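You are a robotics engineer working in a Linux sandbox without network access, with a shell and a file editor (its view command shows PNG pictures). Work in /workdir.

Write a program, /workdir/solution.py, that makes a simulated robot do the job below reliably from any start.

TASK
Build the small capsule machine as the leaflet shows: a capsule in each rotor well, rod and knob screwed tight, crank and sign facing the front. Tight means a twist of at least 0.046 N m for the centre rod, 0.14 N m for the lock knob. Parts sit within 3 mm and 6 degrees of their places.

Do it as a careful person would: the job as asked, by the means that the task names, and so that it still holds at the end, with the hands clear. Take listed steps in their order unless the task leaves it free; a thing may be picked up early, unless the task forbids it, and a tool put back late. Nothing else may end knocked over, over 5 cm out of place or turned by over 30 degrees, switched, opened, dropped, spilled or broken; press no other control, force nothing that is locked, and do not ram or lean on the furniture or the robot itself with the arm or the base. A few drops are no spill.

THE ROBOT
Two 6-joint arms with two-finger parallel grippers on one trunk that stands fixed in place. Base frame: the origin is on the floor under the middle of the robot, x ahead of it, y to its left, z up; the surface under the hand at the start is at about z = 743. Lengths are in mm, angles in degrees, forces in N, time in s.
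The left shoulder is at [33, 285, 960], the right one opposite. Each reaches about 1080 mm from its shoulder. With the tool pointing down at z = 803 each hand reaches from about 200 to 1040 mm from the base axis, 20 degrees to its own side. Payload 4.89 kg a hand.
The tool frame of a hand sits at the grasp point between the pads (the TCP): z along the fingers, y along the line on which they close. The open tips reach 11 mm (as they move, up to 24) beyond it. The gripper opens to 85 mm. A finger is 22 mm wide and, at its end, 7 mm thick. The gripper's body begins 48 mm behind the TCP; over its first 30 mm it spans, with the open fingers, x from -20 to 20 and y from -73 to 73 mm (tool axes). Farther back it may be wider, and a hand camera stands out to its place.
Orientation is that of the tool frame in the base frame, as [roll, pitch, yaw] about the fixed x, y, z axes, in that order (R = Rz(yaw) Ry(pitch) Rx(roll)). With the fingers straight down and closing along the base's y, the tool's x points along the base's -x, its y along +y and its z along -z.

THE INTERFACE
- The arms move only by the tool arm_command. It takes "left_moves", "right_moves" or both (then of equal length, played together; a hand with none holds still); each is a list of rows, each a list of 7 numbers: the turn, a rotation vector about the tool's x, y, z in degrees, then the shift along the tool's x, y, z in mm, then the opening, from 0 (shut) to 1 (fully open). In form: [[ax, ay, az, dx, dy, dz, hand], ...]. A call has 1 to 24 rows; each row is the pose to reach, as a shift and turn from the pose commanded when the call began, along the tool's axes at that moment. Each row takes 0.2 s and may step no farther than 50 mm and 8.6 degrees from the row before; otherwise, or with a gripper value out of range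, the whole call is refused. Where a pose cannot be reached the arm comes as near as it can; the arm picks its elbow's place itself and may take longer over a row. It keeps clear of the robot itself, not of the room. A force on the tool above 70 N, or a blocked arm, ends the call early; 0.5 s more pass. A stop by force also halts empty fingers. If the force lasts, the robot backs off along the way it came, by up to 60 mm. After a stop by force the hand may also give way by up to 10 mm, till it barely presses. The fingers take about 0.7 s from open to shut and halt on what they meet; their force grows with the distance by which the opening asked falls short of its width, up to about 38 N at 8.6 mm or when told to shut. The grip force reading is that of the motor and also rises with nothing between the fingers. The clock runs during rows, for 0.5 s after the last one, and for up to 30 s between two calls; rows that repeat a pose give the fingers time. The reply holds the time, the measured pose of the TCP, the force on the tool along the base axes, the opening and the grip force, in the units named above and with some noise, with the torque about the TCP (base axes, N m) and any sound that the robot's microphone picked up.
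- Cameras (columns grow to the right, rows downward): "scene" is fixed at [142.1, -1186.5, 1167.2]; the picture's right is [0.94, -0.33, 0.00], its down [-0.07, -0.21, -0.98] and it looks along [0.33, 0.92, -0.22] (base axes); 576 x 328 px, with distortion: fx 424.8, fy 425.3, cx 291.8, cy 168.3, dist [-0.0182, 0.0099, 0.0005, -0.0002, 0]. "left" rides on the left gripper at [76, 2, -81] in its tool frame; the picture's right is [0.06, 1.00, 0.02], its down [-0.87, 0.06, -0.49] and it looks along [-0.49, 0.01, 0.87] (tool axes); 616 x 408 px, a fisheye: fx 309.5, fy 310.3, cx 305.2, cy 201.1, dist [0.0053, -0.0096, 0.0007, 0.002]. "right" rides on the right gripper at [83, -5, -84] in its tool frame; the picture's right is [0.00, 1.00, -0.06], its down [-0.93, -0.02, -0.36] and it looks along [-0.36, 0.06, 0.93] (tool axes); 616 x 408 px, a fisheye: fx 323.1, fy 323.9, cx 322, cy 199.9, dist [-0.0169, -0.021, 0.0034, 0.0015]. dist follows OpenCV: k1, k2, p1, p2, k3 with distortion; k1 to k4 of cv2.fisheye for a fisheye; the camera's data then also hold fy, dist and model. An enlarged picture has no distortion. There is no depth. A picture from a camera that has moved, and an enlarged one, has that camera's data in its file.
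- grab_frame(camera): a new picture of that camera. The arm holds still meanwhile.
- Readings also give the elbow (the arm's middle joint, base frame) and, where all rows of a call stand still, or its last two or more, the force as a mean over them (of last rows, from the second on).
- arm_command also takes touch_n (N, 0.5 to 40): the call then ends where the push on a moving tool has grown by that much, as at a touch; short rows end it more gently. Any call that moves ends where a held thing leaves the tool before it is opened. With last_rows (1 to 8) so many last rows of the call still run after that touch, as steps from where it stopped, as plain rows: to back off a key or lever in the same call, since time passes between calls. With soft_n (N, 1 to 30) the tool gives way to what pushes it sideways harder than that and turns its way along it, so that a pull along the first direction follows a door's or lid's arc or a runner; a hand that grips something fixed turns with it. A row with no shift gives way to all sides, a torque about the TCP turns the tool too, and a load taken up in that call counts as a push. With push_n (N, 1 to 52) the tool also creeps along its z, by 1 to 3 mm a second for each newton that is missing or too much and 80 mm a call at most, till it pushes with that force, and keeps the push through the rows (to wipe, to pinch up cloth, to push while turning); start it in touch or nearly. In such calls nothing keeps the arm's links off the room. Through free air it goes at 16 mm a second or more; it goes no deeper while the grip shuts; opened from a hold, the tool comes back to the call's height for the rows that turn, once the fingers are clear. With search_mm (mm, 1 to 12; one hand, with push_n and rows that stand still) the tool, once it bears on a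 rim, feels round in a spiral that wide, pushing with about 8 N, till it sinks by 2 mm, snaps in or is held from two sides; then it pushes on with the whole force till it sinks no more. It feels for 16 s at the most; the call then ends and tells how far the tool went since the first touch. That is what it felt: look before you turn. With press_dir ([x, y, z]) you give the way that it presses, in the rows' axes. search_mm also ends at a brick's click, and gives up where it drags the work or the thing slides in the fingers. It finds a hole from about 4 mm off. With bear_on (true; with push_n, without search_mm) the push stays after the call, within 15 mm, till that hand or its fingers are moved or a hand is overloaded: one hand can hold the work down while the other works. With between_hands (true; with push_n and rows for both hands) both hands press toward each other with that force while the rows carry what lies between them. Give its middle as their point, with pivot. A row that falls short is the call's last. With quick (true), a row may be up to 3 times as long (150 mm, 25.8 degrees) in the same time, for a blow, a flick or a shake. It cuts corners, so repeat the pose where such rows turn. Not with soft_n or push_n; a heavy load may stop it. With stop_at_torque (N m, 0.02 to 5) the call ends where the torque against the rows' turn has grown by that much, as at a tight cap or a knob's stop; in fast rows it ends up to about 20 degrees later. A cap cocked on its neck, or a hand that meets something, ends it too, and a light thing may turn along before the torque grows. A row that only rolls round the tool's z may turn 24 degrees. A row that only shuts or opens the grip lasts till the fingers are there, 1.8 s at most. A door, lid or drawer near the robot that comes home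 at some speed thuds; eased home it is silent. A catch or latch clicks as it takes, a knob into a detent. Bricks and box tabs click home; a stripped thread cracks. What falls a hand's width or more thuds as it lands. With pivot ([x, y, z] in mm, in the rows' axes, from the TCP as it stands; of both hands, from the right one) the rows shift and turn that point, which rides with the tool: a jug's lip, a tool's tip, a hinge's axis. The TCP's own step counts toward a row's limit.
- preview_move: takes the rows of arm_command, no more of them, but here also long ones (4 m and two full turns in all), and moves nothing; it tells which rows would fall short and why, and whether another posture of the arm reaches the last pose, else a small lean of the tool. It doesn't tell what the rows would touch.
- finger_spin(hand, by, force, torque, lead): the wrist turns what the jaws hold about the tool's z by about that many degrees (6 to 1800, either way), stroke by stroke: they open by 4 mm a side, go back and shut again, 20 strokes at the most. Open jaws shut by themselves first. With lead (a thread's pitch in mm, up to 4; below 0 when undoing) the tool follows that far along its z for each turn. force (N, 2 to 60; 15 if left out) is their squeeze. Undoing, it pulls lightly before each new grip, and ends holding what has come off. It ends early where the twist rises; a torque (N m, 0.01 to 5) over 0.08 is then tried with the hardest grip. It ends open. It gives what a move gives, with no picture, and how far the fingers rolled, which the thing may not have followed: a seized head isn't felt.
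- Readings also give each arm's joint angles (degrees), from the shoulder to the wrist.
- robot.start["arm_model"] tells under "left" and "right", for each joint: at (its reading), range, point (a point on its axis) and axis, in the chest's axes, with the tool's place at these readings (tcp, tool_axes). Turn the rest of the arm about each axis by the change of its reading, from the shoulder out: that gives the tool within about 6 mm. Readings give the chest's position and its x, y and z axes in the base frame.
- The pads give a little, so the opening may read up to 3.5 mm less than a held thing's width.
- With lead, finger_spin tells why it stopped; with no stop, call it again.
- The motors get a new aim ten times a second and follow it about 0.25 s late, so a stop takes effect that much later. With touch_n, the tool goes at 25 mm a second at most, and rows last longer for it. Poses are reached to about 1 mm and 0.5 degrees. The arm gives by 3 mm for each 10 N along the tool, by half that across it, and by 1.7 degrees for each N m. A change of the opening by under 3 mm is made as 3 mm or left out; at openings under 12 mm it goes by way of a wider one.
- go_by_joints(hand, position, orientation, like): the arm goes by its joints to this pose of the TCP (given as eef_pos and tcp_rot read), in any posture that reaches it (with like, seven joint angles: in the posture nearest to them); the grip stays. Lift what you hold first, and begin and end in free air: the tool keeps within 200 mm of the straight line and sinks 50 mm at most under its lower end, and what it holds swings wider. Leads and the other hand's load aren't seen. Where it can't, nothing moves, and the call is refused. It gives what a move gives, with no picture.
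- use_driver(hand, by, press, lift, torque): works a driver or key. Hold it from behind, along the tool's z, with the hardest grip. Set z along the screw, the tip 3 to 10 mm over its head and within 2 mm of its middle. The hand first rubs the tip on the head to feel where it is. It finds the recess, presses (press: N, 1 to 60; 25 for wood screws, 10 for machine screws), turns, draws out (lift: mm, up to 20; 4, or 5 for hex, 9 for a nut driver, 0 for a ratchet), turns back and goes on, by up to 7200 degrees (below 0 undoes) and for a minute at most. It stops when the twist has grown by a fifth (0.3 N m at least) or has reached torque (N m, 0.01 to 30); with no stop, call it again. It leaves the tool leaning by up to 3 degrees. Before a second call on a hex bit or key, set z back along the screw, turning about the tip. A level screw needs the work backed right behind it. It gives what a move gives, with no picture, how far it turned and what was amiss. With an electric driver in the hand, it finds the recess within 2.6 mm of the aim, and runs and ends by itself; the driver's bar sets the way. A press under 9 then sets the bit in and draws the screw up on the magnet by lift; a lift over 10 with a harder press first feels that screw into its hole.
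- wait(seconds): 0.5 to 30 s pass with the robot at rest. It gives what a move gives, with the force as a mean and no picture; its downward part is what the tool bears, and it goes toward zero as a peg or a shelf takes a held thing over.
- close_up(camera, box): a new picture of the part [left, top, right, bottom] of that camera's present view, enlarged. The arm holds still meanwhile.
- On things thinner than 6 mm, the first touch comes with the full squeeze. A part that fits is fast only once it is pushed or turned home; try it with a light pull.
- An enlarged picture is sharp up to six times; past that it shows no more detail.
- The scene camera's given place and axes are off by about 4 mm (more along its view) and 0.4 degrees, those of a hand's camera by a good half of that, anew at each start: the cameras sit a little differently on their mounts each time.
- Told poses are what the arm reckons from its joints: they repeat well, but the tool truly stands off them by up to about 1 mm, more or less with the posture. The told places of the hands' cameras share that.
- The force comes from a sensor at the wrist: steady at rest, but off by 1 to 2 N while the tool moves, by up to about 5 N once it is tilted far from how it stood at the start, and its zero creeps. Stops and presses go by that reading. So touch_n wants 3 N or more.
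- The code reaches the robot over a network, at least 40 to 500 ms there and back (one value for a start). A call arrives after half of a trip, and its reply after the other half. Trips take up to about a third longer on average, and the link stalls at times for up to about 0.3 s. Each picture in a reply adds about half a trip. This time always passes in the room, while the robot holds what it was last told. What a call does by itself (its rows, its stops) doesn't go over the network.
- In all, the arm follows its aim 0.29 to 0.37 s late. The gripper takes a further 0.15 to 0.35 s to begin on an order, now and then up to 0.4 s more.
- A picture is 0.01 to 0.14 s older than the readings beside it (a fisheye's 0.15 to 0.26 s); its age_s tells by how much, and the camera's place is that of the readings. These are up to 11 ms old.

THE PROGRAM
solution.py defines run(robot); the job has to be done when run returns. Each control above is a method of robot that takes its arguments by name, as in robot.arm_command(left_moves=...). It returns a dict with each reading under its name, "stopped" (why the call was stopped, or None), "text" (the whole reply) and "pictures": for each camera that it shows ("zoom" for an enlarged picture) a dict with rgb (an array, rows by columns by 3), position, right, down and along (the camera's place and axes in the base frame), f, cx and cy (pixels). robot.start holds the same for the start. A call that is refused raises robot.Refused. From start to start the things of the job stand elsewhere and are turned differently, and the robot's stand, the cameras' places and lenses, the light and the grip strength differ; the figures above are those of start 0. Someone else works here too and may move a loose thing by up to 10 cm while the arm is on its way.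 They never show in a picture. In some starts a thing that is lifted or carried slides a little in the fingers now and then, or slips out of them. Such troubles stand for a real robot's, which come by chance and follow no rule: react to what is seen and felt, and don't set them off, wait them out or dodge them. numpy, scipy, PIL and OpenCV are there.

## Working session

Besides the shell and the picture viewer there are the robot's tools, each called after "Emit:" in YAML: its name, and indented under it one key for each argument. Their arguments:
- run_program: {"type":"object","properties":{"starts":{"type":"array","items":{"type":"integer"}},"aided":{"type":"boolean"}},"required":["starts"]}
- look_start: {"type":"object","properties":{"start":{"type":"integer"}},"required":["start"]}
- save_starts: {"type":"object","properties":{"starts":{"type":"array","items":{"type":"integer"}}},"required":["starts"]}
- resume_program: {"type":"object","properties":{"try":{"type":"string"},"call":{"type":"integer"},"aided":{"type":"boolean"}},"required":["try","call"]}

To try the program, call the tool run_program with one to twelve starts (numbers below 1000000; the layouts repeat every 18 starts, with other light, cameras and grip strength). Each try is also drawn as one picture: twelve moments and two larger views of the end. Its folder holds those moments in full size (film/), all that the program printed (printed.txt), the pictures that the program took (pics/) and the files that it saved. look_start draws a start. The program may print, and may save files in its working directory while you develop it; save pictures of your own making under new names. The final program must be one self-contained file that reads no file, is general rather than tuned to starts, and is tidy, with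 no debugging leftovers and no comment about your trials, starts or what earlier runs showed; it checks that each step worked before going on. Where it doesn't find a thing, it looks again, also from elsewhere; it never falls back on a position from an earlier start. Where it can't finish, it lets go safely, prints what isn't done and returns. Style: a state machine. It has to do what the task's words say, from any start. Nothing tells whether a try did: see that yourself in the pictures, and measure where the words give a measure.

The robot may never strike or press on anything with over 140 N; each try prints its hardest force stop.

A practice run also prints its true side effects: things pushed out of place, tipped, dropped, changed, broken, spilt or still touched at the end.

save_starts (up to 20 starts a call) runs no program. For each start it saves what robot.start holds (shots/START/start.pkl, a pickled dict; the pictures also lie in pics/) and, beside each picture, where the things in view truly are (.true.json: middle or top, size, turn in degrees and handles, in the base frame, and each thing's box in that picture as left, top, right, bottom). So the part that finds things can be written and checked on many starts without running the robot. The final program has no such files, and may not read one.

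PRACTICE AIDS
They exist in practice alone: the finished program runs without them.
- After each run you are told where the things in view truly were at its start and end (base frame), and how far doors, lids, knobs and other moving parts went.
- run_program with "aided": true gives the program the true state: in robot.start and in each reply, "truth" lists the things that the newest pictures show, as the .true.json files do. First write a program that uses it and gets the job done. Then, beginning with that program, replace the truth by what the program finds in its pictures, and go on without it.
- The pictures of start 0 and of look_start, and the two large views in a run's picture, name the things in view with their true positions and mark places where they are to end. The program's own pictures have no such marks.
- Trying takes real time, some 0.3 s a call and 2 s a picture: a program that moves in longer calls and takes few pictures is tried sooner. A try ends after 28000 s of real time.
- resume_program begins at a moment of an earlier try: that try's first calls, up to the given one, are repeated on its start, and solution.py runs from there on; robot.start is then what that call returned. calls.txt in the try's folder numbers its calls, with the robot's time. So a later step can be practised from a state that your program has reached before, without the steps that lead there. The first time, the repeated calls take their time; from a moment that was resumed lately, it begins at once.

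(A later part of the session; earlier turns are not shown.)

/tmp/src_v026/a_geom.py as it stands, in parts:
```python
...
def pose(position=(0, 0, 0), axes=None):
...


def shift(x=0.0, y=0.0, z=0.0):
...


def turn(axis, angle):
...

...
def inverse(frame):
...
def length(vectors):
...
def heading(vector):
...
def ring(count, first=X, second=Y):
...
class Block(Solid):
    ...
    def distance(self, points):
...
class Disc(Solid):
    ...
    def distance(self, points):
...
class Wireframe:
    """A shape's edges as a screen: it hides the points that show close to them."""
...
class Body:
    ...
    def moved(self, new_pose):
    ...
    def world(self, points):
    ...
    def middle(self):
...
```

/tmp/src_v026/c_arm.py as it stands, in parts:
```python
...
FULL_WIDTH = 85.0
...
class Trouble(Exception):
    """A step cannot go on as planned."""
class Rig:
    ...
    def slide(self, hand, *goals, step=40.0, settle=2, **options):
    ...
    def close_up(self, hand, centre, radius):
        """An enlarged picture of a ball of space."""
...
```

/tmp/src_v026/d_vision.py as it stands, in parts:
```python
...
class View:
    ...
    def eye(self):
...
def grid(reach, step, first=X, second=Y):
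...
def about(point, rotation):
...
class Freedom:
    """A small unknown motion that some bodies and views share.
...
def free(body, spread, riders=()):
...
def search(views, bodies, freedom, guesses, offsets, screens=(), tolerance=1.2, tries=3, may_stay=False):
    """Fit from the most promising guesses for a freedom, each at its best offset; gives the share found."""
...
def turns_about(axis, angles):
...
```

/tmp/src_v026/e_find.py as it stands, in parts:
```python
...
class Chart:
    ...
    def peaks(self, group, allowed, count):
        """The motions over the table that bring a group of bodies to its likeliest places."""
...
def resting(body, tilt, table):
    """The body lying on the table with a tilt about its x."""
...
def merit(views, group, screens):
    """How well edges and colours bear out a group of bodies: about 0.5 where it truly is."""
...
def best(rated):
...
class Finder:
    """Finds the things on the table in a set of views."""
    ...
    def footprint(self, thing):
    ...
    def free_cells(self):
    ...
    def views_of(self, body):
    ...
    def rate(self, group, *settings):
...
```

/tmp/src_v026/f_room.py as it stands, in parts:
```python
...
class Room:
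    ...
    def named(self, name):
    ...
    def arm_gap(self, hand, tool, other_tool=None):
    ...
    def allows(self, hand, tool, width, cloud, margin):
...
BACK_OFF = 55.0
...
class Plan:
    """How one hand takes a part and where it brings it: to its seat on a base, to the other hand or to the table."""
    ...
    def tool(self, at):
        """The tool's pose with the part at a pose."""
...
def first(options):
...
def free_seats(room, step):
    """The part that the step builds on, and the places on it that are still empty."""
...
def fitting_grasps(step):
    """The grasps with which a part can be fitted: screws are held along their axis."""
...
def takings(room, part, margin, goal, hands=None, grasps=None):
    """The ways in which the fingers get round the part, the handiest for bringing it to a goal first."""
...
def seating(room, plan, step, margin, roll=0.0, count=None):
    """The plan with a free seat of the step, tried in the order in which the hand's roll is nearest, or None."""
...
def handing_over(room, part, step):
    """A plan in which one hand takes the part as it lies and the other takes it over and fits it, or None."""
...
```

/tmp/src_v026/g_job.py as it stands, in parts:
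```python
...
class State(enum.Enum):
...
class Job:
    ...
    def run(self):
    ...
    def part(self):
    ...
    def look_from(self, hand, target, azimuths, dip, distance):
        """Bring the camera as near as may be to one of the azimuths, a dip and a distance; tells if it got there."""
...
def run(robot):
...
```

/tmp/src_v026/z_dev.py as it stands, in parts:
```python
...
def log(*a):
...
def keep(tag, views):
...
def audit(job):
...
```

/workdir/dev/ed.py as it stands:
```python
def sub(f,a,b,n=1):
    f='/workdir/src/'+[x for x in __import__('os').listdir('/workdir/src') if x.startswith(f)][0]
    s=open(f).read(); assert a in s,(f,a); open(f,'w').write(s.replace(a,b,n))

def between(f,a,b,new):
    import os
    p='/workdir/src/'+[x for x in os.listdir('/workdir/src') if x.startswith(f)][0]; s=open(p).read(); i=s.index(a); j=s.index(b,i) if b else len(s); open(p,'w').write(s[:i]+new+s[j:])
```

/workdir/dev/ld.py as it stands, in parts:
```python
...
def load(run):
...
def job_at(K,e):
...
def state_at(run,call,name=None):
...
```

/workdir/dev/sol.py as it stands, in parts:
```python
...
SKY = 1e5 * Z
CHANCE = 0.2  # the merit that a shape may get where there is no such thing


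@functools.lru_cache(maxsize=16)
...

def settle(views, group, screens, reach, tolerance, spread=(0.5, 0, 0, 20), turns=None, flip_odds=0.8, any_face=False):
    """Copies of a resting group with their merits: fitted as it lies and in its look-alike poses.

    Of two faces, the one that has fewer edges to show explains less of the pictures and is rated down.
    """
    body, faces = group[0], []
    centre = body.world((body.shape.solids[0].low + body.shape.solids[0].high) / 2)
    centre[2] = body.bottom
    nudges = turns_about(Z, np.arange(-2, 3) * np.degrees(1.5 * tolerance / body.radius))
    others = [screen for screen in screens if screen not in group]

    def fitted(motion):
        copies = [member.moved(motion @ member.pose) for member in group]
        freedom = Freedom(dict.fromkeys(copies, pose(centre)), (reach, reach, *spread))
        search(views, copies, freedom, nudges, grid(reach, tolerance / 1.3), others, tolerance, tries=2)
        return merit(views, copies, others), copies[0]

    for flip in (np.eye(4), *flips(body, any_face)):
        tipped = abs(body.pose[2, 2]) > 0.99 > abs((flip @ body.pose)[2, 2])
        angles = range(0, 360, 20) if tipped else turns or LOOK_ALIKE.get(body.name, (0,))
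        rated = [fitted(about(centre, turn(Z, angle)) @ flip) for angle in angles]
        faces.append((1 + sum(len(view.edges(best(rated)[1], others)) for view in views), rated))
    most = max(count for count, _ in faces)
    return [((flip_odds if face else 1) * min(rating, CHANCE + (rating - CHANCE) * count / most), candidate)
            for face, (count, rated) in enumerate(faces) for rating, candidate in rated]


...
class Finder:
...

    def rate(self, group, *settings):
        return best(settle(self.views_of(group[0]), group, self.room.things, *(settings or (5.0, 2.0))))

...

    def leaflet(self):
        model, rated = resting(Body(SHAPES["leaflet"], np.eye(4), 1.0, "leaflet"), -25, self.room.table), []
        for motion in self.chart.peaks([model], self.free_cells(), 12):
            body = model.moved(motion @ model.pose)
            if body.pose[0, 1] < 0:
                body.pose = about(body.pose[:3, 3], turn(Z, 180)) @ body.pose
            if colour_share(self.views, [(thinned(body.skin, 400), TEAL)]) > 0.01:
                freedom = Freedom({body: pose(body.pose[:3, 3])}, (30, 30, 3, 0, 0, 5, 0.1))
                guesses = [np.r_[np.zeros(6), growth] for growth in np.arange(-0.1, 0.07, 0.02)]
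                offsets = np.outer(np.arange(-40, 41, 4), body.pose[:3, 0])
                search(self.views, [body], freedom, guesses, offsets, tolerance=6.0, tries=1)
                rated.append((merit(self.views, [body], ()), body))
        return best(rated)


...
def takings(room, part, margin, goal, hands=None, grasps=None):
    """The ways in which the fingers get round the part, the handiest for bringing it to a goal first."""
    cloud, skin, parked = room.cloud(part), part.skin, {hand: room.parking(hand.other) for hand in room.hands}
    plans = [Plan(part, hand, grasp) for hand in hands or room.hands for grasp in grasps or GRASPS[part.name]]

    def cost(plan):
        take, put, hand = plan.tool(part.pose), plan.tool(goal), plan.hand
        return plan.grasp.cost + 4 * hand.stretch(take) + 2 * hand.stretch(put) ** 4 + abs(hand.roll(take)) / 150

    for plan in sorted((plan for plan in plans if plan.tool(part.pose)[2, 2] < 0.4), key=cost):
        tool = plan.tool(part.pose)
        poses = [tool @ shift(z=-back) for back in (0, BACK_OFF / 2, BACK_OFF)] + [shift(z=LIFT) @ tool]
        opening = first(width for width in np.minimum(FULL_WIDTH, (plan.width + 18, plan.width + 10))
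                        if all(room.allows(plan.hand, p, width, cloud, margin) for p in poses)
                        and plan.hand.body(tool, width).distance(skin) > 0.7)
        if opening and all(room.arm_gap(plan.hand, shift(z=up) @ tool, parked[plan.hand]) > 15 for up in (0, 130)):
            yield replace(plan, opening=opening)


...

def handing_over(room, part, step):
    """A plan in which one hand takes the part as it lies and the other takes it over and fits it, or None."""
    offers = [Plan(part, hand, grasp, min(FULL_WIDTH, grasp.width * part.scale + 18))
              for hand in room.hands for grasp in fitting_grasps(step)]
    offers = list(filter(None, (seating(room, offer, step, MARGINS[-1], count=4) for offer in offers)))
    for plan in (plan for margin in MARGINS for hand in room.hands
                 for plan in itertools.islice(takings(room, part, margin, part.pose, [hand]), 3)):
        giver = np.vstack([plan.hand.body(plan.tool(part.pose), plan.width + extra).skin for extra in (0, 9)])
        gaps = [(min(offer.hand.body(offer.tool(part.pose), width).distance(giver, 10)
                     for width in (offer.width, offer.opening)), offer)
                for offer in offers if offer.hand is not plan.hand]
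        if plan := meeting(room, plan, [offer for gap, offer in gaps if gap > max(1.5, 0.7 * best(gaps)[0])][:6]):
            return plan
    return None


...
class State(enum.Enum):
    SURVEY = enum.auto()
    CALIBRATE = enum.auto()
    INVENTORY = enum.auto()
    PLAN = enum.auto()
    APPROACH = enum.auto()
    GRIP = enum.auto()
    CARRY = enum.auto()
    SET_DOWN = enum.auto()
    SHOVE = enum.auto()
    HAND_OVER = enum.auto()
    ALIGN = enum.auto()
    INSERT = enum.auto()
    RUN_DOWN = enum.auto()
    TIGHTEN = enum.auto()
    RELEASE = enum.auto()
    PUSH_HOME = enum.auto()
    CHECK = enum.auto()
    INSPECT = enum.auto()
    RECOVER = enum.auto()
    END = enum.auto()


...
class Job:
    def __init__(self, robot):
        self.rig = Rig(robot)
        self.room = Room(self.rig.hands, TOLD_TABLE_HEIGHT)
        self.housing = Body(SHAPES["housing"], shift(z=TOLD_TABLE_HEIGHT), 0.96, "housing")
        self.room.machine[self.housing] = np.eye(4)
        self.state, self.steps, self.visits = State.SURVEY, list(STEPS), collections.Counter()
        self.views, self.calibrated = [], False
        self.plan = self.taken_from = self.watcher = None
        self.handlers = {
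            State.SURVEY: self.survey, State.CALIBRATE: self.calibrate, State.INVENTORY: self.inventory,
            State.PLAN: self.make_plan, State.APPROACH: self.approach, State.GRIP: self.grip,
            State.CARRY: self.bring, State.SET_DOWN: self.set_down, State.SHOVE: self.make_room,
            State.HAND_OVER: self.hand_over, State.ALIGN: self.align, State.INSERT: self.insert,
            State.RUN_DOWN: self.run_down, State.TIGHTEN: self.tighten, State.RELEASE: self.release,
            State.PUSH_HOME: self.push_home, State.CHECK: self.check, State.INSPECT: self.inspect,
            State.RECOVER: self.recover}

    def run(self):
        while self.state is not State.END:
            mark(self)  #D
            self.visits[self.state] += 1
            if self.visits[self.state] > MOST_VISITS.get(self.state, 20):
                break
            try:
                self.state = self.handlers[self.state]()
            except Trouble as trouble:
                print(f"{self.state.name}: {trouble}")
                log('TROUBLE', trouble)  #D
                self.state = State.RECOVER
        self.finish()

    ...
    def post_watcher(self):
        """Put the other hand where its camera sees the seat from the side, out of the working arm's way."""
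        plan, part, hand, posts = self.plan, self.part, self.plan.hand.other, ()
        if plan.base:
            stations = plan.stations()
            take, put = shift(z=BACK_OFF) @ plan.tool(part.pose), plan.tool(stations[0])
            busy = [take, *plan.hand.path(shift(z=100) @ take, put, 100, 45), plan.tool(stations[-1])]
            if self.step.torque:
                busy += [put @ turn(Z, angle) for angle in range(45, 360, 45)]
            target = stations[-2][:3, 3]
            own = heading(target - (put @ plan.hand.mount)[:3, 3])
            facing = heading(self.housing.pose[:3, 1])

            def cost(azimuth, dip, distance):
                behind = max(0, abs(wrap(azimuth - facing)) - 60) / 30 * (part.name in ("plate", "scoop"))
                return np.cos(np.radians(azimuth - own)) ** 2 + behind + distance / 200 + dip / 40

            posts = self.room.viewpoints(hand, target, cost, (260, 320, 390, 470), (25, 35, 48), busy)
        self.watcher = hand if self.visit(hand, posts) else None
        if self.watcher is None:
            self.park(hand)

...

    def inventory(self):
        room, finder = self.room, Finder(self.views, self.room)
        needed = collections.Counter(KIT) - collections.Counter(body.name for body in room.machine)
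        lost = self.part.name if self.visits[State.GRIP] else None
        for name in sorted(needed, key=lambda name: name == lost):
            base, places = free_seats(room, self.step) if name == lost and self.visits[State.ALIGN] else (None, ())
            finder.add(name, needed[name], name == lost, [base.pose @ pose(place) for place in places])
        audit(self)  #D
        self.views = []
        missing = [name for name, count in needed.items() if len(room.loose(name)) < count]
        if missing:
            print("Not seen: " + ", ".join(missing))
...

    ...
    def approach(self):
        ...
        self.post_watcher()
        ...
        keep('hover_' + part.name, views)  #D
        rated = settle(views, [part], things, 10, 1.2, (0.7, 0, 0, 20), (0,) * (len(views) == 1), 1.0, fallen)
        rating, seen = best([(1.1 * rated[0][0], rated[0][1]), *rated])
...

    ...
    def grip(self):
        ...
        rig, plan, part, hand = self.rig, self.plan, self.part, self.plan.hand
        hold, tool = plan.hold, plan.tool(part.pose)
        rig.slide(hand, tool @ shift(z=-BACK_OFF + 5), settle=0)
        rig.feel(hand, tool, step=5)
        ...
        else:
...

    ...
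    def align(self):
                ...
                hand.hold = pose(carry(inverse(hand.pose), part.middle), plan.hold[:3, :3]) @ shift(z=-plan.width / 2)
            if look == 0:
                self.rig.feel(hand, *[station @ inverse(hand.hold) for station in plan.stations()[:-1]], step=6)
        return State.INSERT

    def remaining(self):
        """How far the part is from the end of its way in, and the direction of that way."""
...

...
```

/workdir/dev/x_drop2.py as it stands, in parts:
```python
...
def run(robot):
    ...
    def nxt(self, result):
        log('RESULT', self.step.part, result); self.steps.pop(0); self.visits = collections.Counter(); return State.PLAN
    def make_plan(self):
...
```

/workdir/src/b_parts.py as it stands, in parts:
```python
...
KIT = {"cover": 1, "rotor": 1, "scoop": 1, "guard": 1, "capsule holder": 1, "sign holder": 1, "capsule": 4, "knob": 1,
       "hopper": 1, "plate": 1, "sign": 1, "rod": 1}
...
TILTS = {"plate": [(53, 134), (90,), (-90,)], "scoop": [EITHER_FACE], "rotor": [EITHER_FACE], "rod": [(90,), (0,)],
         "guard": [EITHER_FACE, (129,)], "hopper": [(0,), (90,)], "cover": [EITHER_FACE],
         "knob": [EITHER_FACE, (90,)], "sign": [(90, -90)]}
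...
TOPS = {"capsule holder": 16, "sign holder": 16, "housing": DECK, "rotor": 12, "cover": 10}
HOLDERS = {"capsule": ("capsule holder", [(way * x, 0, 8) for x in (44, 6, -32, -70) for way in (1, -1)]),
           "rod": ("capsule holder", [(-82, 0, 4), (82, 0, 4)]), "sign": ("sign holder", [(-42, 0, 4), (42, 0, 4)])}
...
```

```bash
cd /workdir/dev && python3 - <<'E'
from ed import *
sub('f_','''        if opening and all(room.arm_gap(plan.hand, shift(z=up) @ tool, parked[plan.hand]) > 15 for up in (0, 130)):
''','''        if (opening and room.allows(plan.hand, tool, plan.width, cloud, -0.9)
                and all(room.arm_gap(plan.hand, shift(z=up) @ tool, parked[plan.hand]) > 15 for up in (0, 130))):
''')
# hand-over of a part that is already held
between('f_','def handing_over','        giver = np.vstack','''def handing_over(room, part, step, holds=None):
    """A plan in which one hand takes the part as it lies, or holds it, and the other takes it over and fits it."""
    offers = [Plan(part, hand, grasp, min(FULL_WIDTH, grasp.width * part.scale + 18))
              for hand in room.hands for grasp in fitting_grasps(step)]
    offers = list(filter(None, (seating(room, offer, step, MARGINS[-1], count=4) for offer in offers)))
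    for plan in holds or (plan for margin in MARGINS for hand in room.hands
                          for plan in itertools.islice(takings(room, part, margin, part.pose, [hand]), 3)):
''')
between('e_','def settle(','    for flip in (np.eye(4)','''def overlap(body, things):
    skin = body.skin
    return -min(thing.distance(skin, 5) for thing in things)


def propped(body, things):
    """The body tipped just enough to lie on the things that are in its way, or None."""
    for angle, axis in itertools.product(range(4, 50, 3), ring(16)):
        tipped = body.moved(about(body.middle, turn(axis, angle)) @ body.pose)
        tipped.pose = shift(z=body.bottom - tipped.bottom) @ tipped.pose
        if overlap(tipped, things) < 1:
            return tipped
    return None


def leans(body):
    """Whether the body lies otherwise than it would on a level top."""
    return all(body.pose[2, :3] @ turn(X, tilt)[2, :3] < 0.999 for tilt in sum(TILTS.get(body.name, ()), (0,)))


def settle(views, group, screens, reach, tolerance, spread=(0.5, 0, 0, 20), turns=None, flip_odds=0.8, any_face=False,
           fallen=False):
    """Copies of a resting group with their merits: fitted as it lies and in its look-alike poses.

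    Of two faces, the one that has fewer edges to show explains less of the pictures and is rated down.
    A part that has fallen may lean on another thing.
    """
    body, faces = group[0], []
    centre = body.world((body.shape.solids[0].low + body.shape.solids[0].high) / 2)
    centre[2] = body.bottom
    nudges = turns_about(Z, np.arange(-2, 3) * np.degrees(1.5 * tolerance / body.radius))
    others = [screen for screen in screens if screen not in group]

    def laid_on(copies, freedom):
        search(views, copies, freedom, nudges, grid(reach, tolerance / 1.3), others, tolerance, tries=2)
        return merit(views, copies, others), copies[0]

    def fitted(motion):
        copies = [member.moved(motion @ member.pose) for member in group]
        rating, level = laid_on(copies, Freedom(dict.fromkeys(copies, pose(centre)), (reach, reach, *spread)))
        leaning = fallen and (propped(level, others) if overlap(level, others) > 2 else leans(level) and replace(level))
        return best([(rating, level)] + [laid_on([leaning], free(leaning, (reach, reach, 3, 5, 5, 20)))] * 1) if leaning else (rating, level)

''')
sub('e_','''        return best([(rating, level)] + [laid_on([leaning], free(leaning, (reach, reach, 3, 5, 5, 20)))] * 1) if leaning else (rating, level)
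''','''        if leaning:
            return best([(rating, level), laid_on([leaning], free(leaning, (reach, reach, 3, 5, 5, 20)))])
        return rating, level
''')
between('e_','    def rate(self','    def leaflet','''    def rate(self, group, *settings, fallen=False):
        return best(settle(self.views_of(group[0]), group, self.room.things, *(settings or (5.0, 2.0)), fallen=fallen))

    def within(self, cells, group, count, *settings, fallen=False):
        return [self.rate([body.moved(motion @ body.pose) for body in group], *settings, fallen=fallen)
                for motion in self.chart.peaks(group, cells, count)]

    def own_merit(self, rating, body):
        """The rating, lowered to what the edges bear out that no known thing accounts for."""
        screens = self.room.things + [replace(thing, shape=Wireframe(thing.shape)) for thing in self.room.things]
        return min(rating, merit(self.views_of(body), [body], screens))

    def lying(self, model, cells, height, count, fallen):
        """Where the model may lie on a level top, with the ratings."""
        return [(self.own_merit(rating, body) * (0.85 if rank else 1), body)
                for rank, tilts in enumerate(TILTS.get(model.name, [(0,)]))
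                for rating, body in self.within(cells, [resting(model, tilts[0], height)], count, fallen=fallen)]

    def add(self, name, count, lost_at=None, seats=()):
        """Add up to so many things of a kind to the room; one that was lost may also lie on another or on a seat."""
        room, (holder, places), lost = self.room, HOLDERS.get(name, ("", ())), lost_at is not None
        model, wanted = room.model(name), len(room.named(name)) + count
        slots = [thing.pose @ pose(np.array(place) * thing.scale) for thing in room.named(holder) for place in places]
        rated = [self.rate([model.moved(slot)], 3.0, 2.0) for slot in (*slots, *seats)]
        likely = [body for _, body in rated]

        def promise(entry):
            rating, body = entry
            misses = sum(miss.name == name and length(miss.middle - body.middle) < 20
                         and abs(miss.pose[2, 2] - body.pose[2, 2]) < 0.3 for miss in room.misses)
            expected = length((body.middle - lost_at)[:2]) < SCATTER if lost else body in likely
            return rating * 0.6 ** misses * (1.25 if expected else 1)

        def accept(least):
            for rating, body in sorted(rated, key=promise, reverse=True):
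                known = room.named(name)
                if rating > least and len(known) < wanted and all(length(body.middle - k.middle) > 20 for k in known):
                    room.things.append(body)
            return len(room.named(name)) == wanted

        least = 0.17 if name == "rod" else 0.25
        if lost:
            near = length((self.chart.cells - lost_at)[..., :2]) < SCATTER
            rated += self.lying(model, self.free_cells() & near, room.table, 3, True)
            rated += self.lying(model, self.free_cells() & ~near, room.table, count + 1, True)
            for thing in [thing for thing in room.things if thing.name in TOPS]:
                rated += self.lying(model, self.footprint(thing), thing.world(TOPS[thing.name] * Z)[2], 1, True)
        elif not accept(least):
            rated += self.lying(model, self.free_cells(), room.table, count + 1, False)
        accept(least)
        log('find', name, sorted((round(m, 2), round(b.tilt), round(b.bottom - room.table)) for m, b in rated)[::-1][:count + 3])  #D

''')
sub('e_','''CHANCE = 0.2  # the merit that a shape may get where there is no such thing
''','''CHANCE = 0.2  # the merit that a shape may get where there is no such thing
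SCATTER = 150.0  # how far a part that falls is likely to get
''')
between('g_','    def inventory(self):','        audit(self)','''    def seek(self, part, count):
        """Look closely round the place where a part was last held, and find it wherever it has landed."""
        room, spot = self.room, np.r_[part.middle[:2], self.room.table]
        hand = min(self.rig.hands, key=lambda hand: length(hand.base - spot))
        for side, dip in ((-70, 65), (0, 85), (70, 65)):
            if self.look_from(hand, spot, [heading(spot - hand.base) + side], dip, 360):
                self.views.append(self.rig.close_up(hand, spot, SCATTER + 20))
        keep('seek_' + part.name, self.views)  #D
        base, places = free_seats(room, self.step) if self.visits[State.ALIGN] else (None, ())
        Finder(self.views, room).add(part.name, count, spot, [base.pose @ pose(place) for place in places])

    def inventory(self):
        room, finder = self.room, Finder(self.views, self.room)
        needed = collections.Counter(KIT) - collections.Counter(body.name for body in room.machine)
        lost = self.last_held.name if self.visits[State.GRIP] else None
        for name in sorted(needed, key=lambda name: name == lost):
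            if name == lost:
                self.seek(self.last_held, needed[name])
            else:
                finder.add(name, needed[name])
''')
sub('g_','self.plan = self.taken_from = self.watcher = None','self.plan = self.last_held = self.taken_from = self.watcher = None')
sub('g_','''        hold, tool = plan.hold, plan.tool(part.pose)
        rig.slide(hand, tool @ shift(z=-BACK_OFF + 5)''','''        hold, tool, self.last_held = plan.hold, plan.tool(part.pose), part
        rig.slide(hand, tool @ shift(z=-BACK_OFF + 5)''')
sub('g_','(0,) * (len(views) == 1), 1.0, fallen)','(0,) * (len(views) == 1), 1.0, fallen, fallen)')
sub('g_','''            if look == 0:
                self.rig.feel''','''            if part.name == "sign" and look == 0 and self.head_down(views):
                return State.TURN_OVER
            if look == 0:
                self.rig.feel''')
sub('g_','''    def remaining(self):''','''    def head_down(self, views):
        sign, others = self.part, [thing for thing in self.room.things if thing is not self.part]
        turned = sign.moved(about(sign.middle, turn(sign.pose[:3, 1], 180)) @ sign.pose)
        log('head', merit(views, [sign], others), merit(views, [turned], others))  #D
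        return merit(views, [turned], others) > 1.15 * merit(views, [sign], others)

    def turn_over(self):
        """The sign hangs head down: the other hand is to take it by its free edge."""
        plan, sign, hand = self.plan, self.part, self.plan.hand
        sign.pose = about(sign.middle, turn(sign.pose[:3, 1], 180)) @ sign.pose
        hand.hold = inverse(hand.pose) @ sign.pose
        grasp = replace(plan.grasp, tips=about(sign.shape.middle, turn(Y, 180)) @ plan.grasp.tips)
        plan = handing_over(self.room, sign, self.step, [Plan(sign, hand, grasp, plan.opening)])
        if plan is None:
            raise Trouble("the sign cannot be turned over")
        self.plan = plan
        return State.CARRY

    def remaining(self):''')
sub('g_','''    ALIGN = enum.auto()
''','''    ALIGN = enum.auto()
    TURN_OVER = enum.auto()
''')
between('g_','            State.HAND_OVER: self.hand_over','    def run(self)','''            State.HAND_OVER: self.hand_over, State.ALIGN: self.align, State.TURN_OVER: self.turn_over,
            State.INSERT: self.insert, State.RUN_DOWN: self.run_down, State.TIGHTEN: self.tighten,
            State.RELEASE: self.release, State.PUSH_HOME: self.push_home, State.CHECK: self.check,
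            State.INSPECT: self.inspect, State.RECOVER: self.recover}

''')
sub('g_','''            facing = heading(self.housing.pose[:3, 1])
''','''            facing = heading(self.housing.pose[:3, 1])
            front = part.name in ("plate", "scoop") or part.name == "sign" and self.visits[State.HAND_OVER] > 0
''')
sub('g_','''/ 30 * (part.name in ("plate", "scoop"))''','''/ 30 * front''')
E
cd .. && python3 build.py offline && cat dev/t23.py dev/t25.py | head -70; cat dev/dr.py
```

```text
from ld import *
import sys,sol
rng=np.random.default_rng(1); sol._JOB.clear()
L=[]; sol.log=lambda *a: L.append(a)
for run in sys.argv[1:]:
    K=load(run)
    for e in K[1:]:
        if not e['tag'].startswith('check'): continue
        out=[]
        for k in range(3):
            job,views=job_at(K,e); it=iter(views); job.rig.close_up=lambda *a: next(it); job.state=State.CHECK
            if k:
                p=rng.uniform(-1,1,3)*((10,10,30) if k==1 else (5,5,4))
                job.housing.pose=job.housing.pose@shift(p[0],p[1])@turn(Z,p[2])
            try:
                job.look_at_machine(np.zeros(3),[v.hand for v in views])
                if k==0: ref=job.housing.pose; out.append(delta(e['things'][[t[0] for t in e['things']].index('housing')][1],ref)[[0,1,5]])
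                else: out.append(delta(ref,job.housing.pose)[[0,1,5]]); out.append(np.array(L[-1][1]))
            except Trouble: out.append(f'LOST{p.round()}')
        print(run[-3:],e['tag'],e['call'],*out,flush=True)
from mc import *
cases=[c for f in sorted(glob.glob('/tmp/mc_*.pkl')) for c in pickle.load(open(f,'rb')) if not c[4] and f'{c[0][-3:]}:{c[1]}' in sys.argv[1:]]
ims=[]
for run,call,name,P,ok,trail in cases:
    job=setup(run,call); job.part.pose=P; room,part,step=job.room,job.part,job.step
    im=np.full((400,400,3),255,np.uint8); im[0]=im[:,0]=0
    for t in room.things:
        for p in t.skin-part.middle: cv2.circle(im,(int(200-p[1]*.8),int(200-p[0]*.8)),1,(0,0,255) if t is part else (150,150,0) if t in room.machine else (120,120,120),-1)
    cv2.putText(im,f'{run[-3:]}:{call}',(5,15),0,0.5,(0,0,0)); ims.append(im)
ims+=[ims[0]*0]*(-len(ims)%3)
cv2.imwrite('/workdir/pics/m.png',np.vstack([np.hstack(ims[i:i+3]) for i in range(0,len(ims),3)]))
import sys,glob,re
for d in sorted(glob.glob(f'/workdir/runs/{sys.argv[1]}*')):
    print('==',d[-3:]); name=None; out=[]
    for l in open(d+'/log.txt'):
        w=l.split(); t=' '.join(w[3:])
        if t.startswith('DROP'): name=w[4]; out.append(f'{w[0]} DROP {name} h{float(w[7][:-1]):.0f}')
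        elif t.startswith('RESULT'): print(' ',t[7:],'|',' | '.join(out)); out=[]; name=None
        elif name and t.startswith('find '+name+' ('): out.append(w[0]+' '+re.sub(r'0(\.\d\d)0',r'\1',t.split('(',1)[1])[:23])
        elif name and t.startswith('truth'):
            v=list(map(float,re.findall(r'-?[\d.]+',t)))
            out.append(f'T z{v[2]:.0f} t{v[3]:.0f} '+(f'err{((v[0]-v[5])**2+(v[1]-v[6])**2)**.5:.0f}' if len(v)>5 else 'unseen') if len(v)>=5 else 'T?')
        elif t.startswith(('TROUBLE','shove','Trace')): out.append(w[0]+' '+t.replace('TROUBLE the ','')[:22])
        elif name and t.startswith('hover'): out.append('hov%.2f'%max(map(float,re.search(r'\((.*?)\)',t)[1].split()))+'/'+re.search(r'\) (\S+)',t)[1][1:4])
        elif '70 N' in t or 'above' in t: out.append(w[0]+' FORCE')
    if out: print('  ...',' | '.join(out))
```

```bash
cd /workdir/dev && cat > t28.py <<'E'
"""Re-find lost parts offline: t28.py RUN [names]"""
from ld import *
import sys,re,sol,time
run=sys.argv[1]; names=sys.argv[2:] or ['rod','sign']
d=glob.glob(f'/workdir/runs/{run}*')[0]; K=load(run); name=None; L=[]; sol.log=lambda *a: L.append(a)
for l in open(d+'/log.txt'):
    w=l.split(); t=' '.join(w[3:])
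    if t.startswith('DROP'): name=w[4]; spot=np.array(list(map(float,re.findall(r'-?[\d.]+',t)))); n=0
    elif t.startswith('RESULT'): name=None
    elif name in names and t.startswith('truth') and n<2:
        n+=1; call=int(w[0]); v=list(map(float,re.findall(r'-?[\d.]+',t)))
        e=[e for e in K[1:] if e['call']<=call and e['tag'].startswith(('survey','seek'))][-1]
        _,views=job_at(K,e); job,_=state_at(run,call); room=job.room; room.things=[t for t in room.things if t.name!=name]; room.misses=[]
        t0=time.time(); Finder(views,room).add(name,1,spot); b=first(room.named(name))
        print(run[-3:],call,name,'T',v[:5],'got',b and ((b.middle-room.table*Z).round(),round(b.tilt),round(heading(b.pose[:3,0])),b.pose[2,0].round(2)),[tuple(map(float,x)) for x in L[-1][2]],round(time.time()-t0),flush=True)
E
export OMP_NUM_THREADS=1; (for r in 108 109 111 112; do python3 t28.py 024_start$r; done > /tmp/a.txt 2>&1 &  for r in 114 115 117 120; do python3 t28.py 024_start$r; done > /tmp/b.txt 2>&1; wait); cat /tmp/a.txt /tmp/b.txt
```

```text
108 142 rod T [685.0, 55.0, 43.0, 0.0, -72.0] got (array([685.,  54.,  43.]), 0, -174, np.float64(-0.0)) [(0.22, 0.0, 0.0), (0.14, 90.0, 0.0), (0.14, 90.0, -1.0), (0.13, 90.0, 15.0)] 13
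108 183 sign T [518.0, -144.0, 9.0, 87.0, 72.0] got (array([ 517., -146.,   11.]), -87, 72, np.float64(-0.18)) [(0.47, -87.0, 4.0), (0.25, -99.0, 1.0), (0.12, 90.0, 0.0), (0.12, 90.0, 0.0)] 17
109 101 rod T [602.0, 142.0, 6.0, 90.0, 47.0] got (array([598., 155.,   5.]), 90, -145, np.float64(-0.0)) [(0.21, 90.0, 0.0), (0.17, 90.0, -1.0), (0.16, 90.0, 0.0), (0.14, 90.0, 0.0)] 13
109 117 rod T [602.0, 142.0, 6.0, 90.0, 47.0] got (array([541., 129.,   5.]), 90, -41, np.float64(-0.0)) [(0.21, 90.0, 0.0), (0.21, 90.0, 0.0), (0.15, 90.0, 0.0), (0.08, 0.0, 84.0)] 13
109 234 sign T [598.0, -246.0, 35.0, 14.0, 100.0] got (array([ 599., -249.,   28.]), 0, 96, np.float64(-0.0)) [(0.33, 0.0, 3.0), (0.15, 90.0, -1.0), (0.15, 90.0, -1.0), (0.12, 0.0, 3.0)] 15
111 123 rod T [566.0, -19.0, 16.0, 104.0, -139.0] got (array([571., -21.,   5.]), 90, 153, np.float64(-0.0)) [(0.28, 90.0, 0.0), (0.2, 90.0, 83.0), (0.17, 0.0, 0.0), (0.15, 102.0, -2.0)] 12
111 147 rod T [566.0, -19.0, 16.0, 104.0, -139.0] got (array([568., -23.,   6.]), 90, 162, np.float64(0.0)) [(0.19, 90.0, 0.0), (0.17, 77.0, -1.0), (0.14, 90.0, 13.0), (0.11, 90.0, 0.0)] 12
111 260 sign T [374.0, -426.0, 19.0, 90.0, 80.0] got (array([ 374., -427.,   18.]), -90, 80, np.float64(-0.0)) [(0.42, -90.0, 16.0), (0.31, 0.0, 5.0), (0.16, 0.0, 5.0), (0.11, 90.0, 0.0)] 17
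111 276 sign T [374.0, -426.0, 19.0, 90.0, 80.0] got (array([ 372., -425.,   18.]), -90, 80, np.float64(-0.0)) [(0.35, -90.0, 16.0), (0.28, 0.0, 5.0), (0.09, 0.0, 5.0), (0.08, 90.0, 0.0)] 15
112 140 rod T [617.0, -133.0, 6.0, 90.0, 73.0] got (array([ 628., -137.,    6.]), 90, 73, np.float64(0.0)) [(0.34, 90.0, 1.0), (0.18, 90.0, 79.0), (0.1, 90.0, 0.0), (0.1, 0.0, 4.0)] 12
112 183 sign T [581.0, -346.0, 2.0, 90.0, 104.0] got (array([ 581., -347.,    2.]), 90, 104, np.float64(0.0)) [(0.81, 90.0, 1.0), (0.26, 90.0, 0.0), (0.12, -90.0, 0.0), (0.11, 0.0, 5.0)] 16
112 211 sign T [582.0, -340.0, 2.0, 90.0, 104.0] got (array([ 581., -341.,    2.]), 90, 104, np.float64(-0.0)) [(0.79, 90.0, 1.0), (0.24, 90.0, 0.0), (0.12, 90.0, -1.0), (0.09, 90.0, 0.0)] 17
114 142 rod T [588.0, 164.0, 44.0, 0.0, -64.0] got (array([587., 163.,  43.]), 0, -52, np.float64(0.0)) [(0.23, 0.0, 0.0), (0.16, 90.0, 0.0), (0.14, 90.0, 0.0), (0.11, 90.0, 0.0)] 11
114 182 sign T [487.0, -213.0, 1.0, 90.0, 125.0] got (array([ 485., -215.,    2.]), 90, 125, np.float64(-0.0)) [(0.8, 90.0, 1.0), (0.14, 0.0, 4.0), (0.14, 0.0, 4.0), (0.11, 90.0, 1.0)] 15
114 210 sign T [472.0, -189.0, 1.0, 90.0, 124.0] got (array([ 469., -191.,    3.]), 90, 124, np.float64(-0.0)) [(0.82, 90.0, 1.0), (0.31, 90.0, 0.0), (0.13, 90.0, 1.0), (0.13, 0.0, 5.0)] 15
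115 136 rod T [677.0, 29.0, 45.0, 0.0, -17.0] got (array([676.,  29.,  43.]), 0, 172, np.float64(-0.0)) [(0.27, 0.0, 0.0), (0.26, 90.0, 80.0), (0.18, 57.0, -9.0), (0.11, 0.0, 0.0)] 14
115 215 sign T [534.0, -208.0, 2.0, 90.0, 93.0] got (array([ 535., -208.,    1.]), 90, -88, np.float64(-0.0)) [(0.81, 90.0, 0.0), (0.15, 90.0, 1.0), (0.15, 0.0, 4.0), (0.14, 90.0, 0.0)] 16
117 165 rod T [758.0, 0.0, 45.0, 0.0, -100.0] got (array([757.,  -1.,  44.]), 0, -161, np.float64(-0.0)) [(0.24, 0.0, 0.0), (0.12, 90.0, 0.0), (0.12, 90.0, 0.0), (0.09, 0.0, 15.0)] 13
117 181 rod T [758.0, 0.0, 45.0, 0.0, -100.0] got (array([757.,  -0.,  44.]), 0, 167, np.float64(-0.0)) [(0.24, 0.0, 0.0), (0.13, 90.0, 0.0), (0.12, 59.0, -6.0), (0.09, 90.0, 0.0)] 12
117 222 sign T [679.0, -270.0, 4.0, 96.0, 90.0] got None [(0.14, 90.0, 0.0), (0.12, 0.0, 4.0), (0.1, 0.0, 4.0), (0.08, 90.0, 0.0)] 18
117 250 sign T [679.0, -270.0, 4.0, 96.0, 90.0] got None [(0.2, 90.0, -1.0), (0.12, 0.0, 4.0), (0.1, 0.0, 4.0), (0.07, 90.0, 1.0)] 16
120 141 rod T [416.0, 196.0, 7.0, 90.0, 11.0] got (array([420., 183.,   6.]), 90, 8, np.float64(0.0)) [(0.24, 90.0, 0.0), (0.23, 90.0, 82.0), (0.13, 0.0, 0.0), (0.12, 90.0, 0.0)] 13
120 157 rod T [416.0, 196.0, 7.0, 90.0, 11.0] got (array([415., 194.,   6.]), 90, -169, np.float64(-0.0)) [(0.29, 90.0, 0.0), (0.1, 90.0, 0.0), (0.1, 90.0, 0.0), (0.09, 0.0, 0.0)] 13
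120 200 sign T [519.0, -269.0, 42.0, 54.0, 127.0] got None [(0.13, 0.0, 4.0), (0.09, 90.0, 0.0), (0.07, 90.0, 0.0), (0.06, 78.0, 8.0)] 17
120 216 sign T [519.0, -269.0, 42.0, 54.0, 127.0] got None [(0.14, 0.0, 3.0), (0.13, 112.0, -2.0), (0.12, 90.0, 0.0), (0.11, 90.0, 0.0)] 16
```

```bash
cd /workdir && sed -e "s/ONLY = \['rod', 'sign', 'plate'.*\]; dropped/ONLY = ['rod', 'sign']; globals()['STEPS'] = STEPS + STEPS; dropped/" -e "s/log('RESULT', self.step.part, result);/log('RESULT', self.step.part, result); dropped.clear();/" dev/x_drop2.py > dev/x_drop3.py && sed -n 4,9p dev/x_drop3.py && python3 build.py extra=dev/x_drop3.py && tail -3 solution.py; cat build.py
```

```text
    global ONLY
    rng = np.random.default_rng(int(robot.start['pictures']['left']['rgb'].sum()))
    ONLY = ['rod', 'sign']; globals()['STEPS'] = STEPS + STEPS; dropped = set()
    def nxt(self, result):
        log('RESULT', self.step.part, result); dropped.clear(); self.steps.pop(0); self.visits = collections.Counter(); return State.PLAN
    def make_plan(self):
    Rig.frame = frame
    globals()['print'] = lambda *a: None
    _run(robot)
"""build.py [final | offline | only=a,b | resume=RUNDIR:CALL | extra=FILE]: joins src/ into solution.py (and dev/sol.py)."""
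import glob,sys,pickle,zlib,base64
fs=sorted(glob.glob('/workdir/src/[a-y]_*.py')); src=''.join(open(f).read() for f in fs)
opt=dict(a.split('=') for a in sys.argv if '=' in a); resume=None
if 'resume' in opt:
    d,n=opt['resume'].split(':'); d=glob.glob(f'/workdir/runs/{d}*')[0]
    st=[s for s in pickle.load(open(d+'/states.pkl','rb')) if s[0]==int(n)][0]; print('resume',d,st[:2])
    resume=base64.b64encode(zlib.compress(pickle.dumps((pickle.load(open(d+'/keep.pkl','rb'))[0],st[0],st[2])))).decode()
dev=src+f"\nONLY = {opt['only'].split(',') if 'only' in opt else None}\nRESUME = {resume!r}\n"+open('/workdir/src/z_dev.py').read()
open('/workdir/dev/sol.py','w').write(dev)
if 'extra' in opt: dev+=open(opt['extra']).read()
if 'final' in sys.argv: out=''.join(l for l in src.splitlines(True) if not l.rstrip().endswith('#D'))
else: out=dev
if 'offline' not in sys.argv: open('/workdir/solution.py','w').write(out)
compile(out,'solution.py','exec')
```

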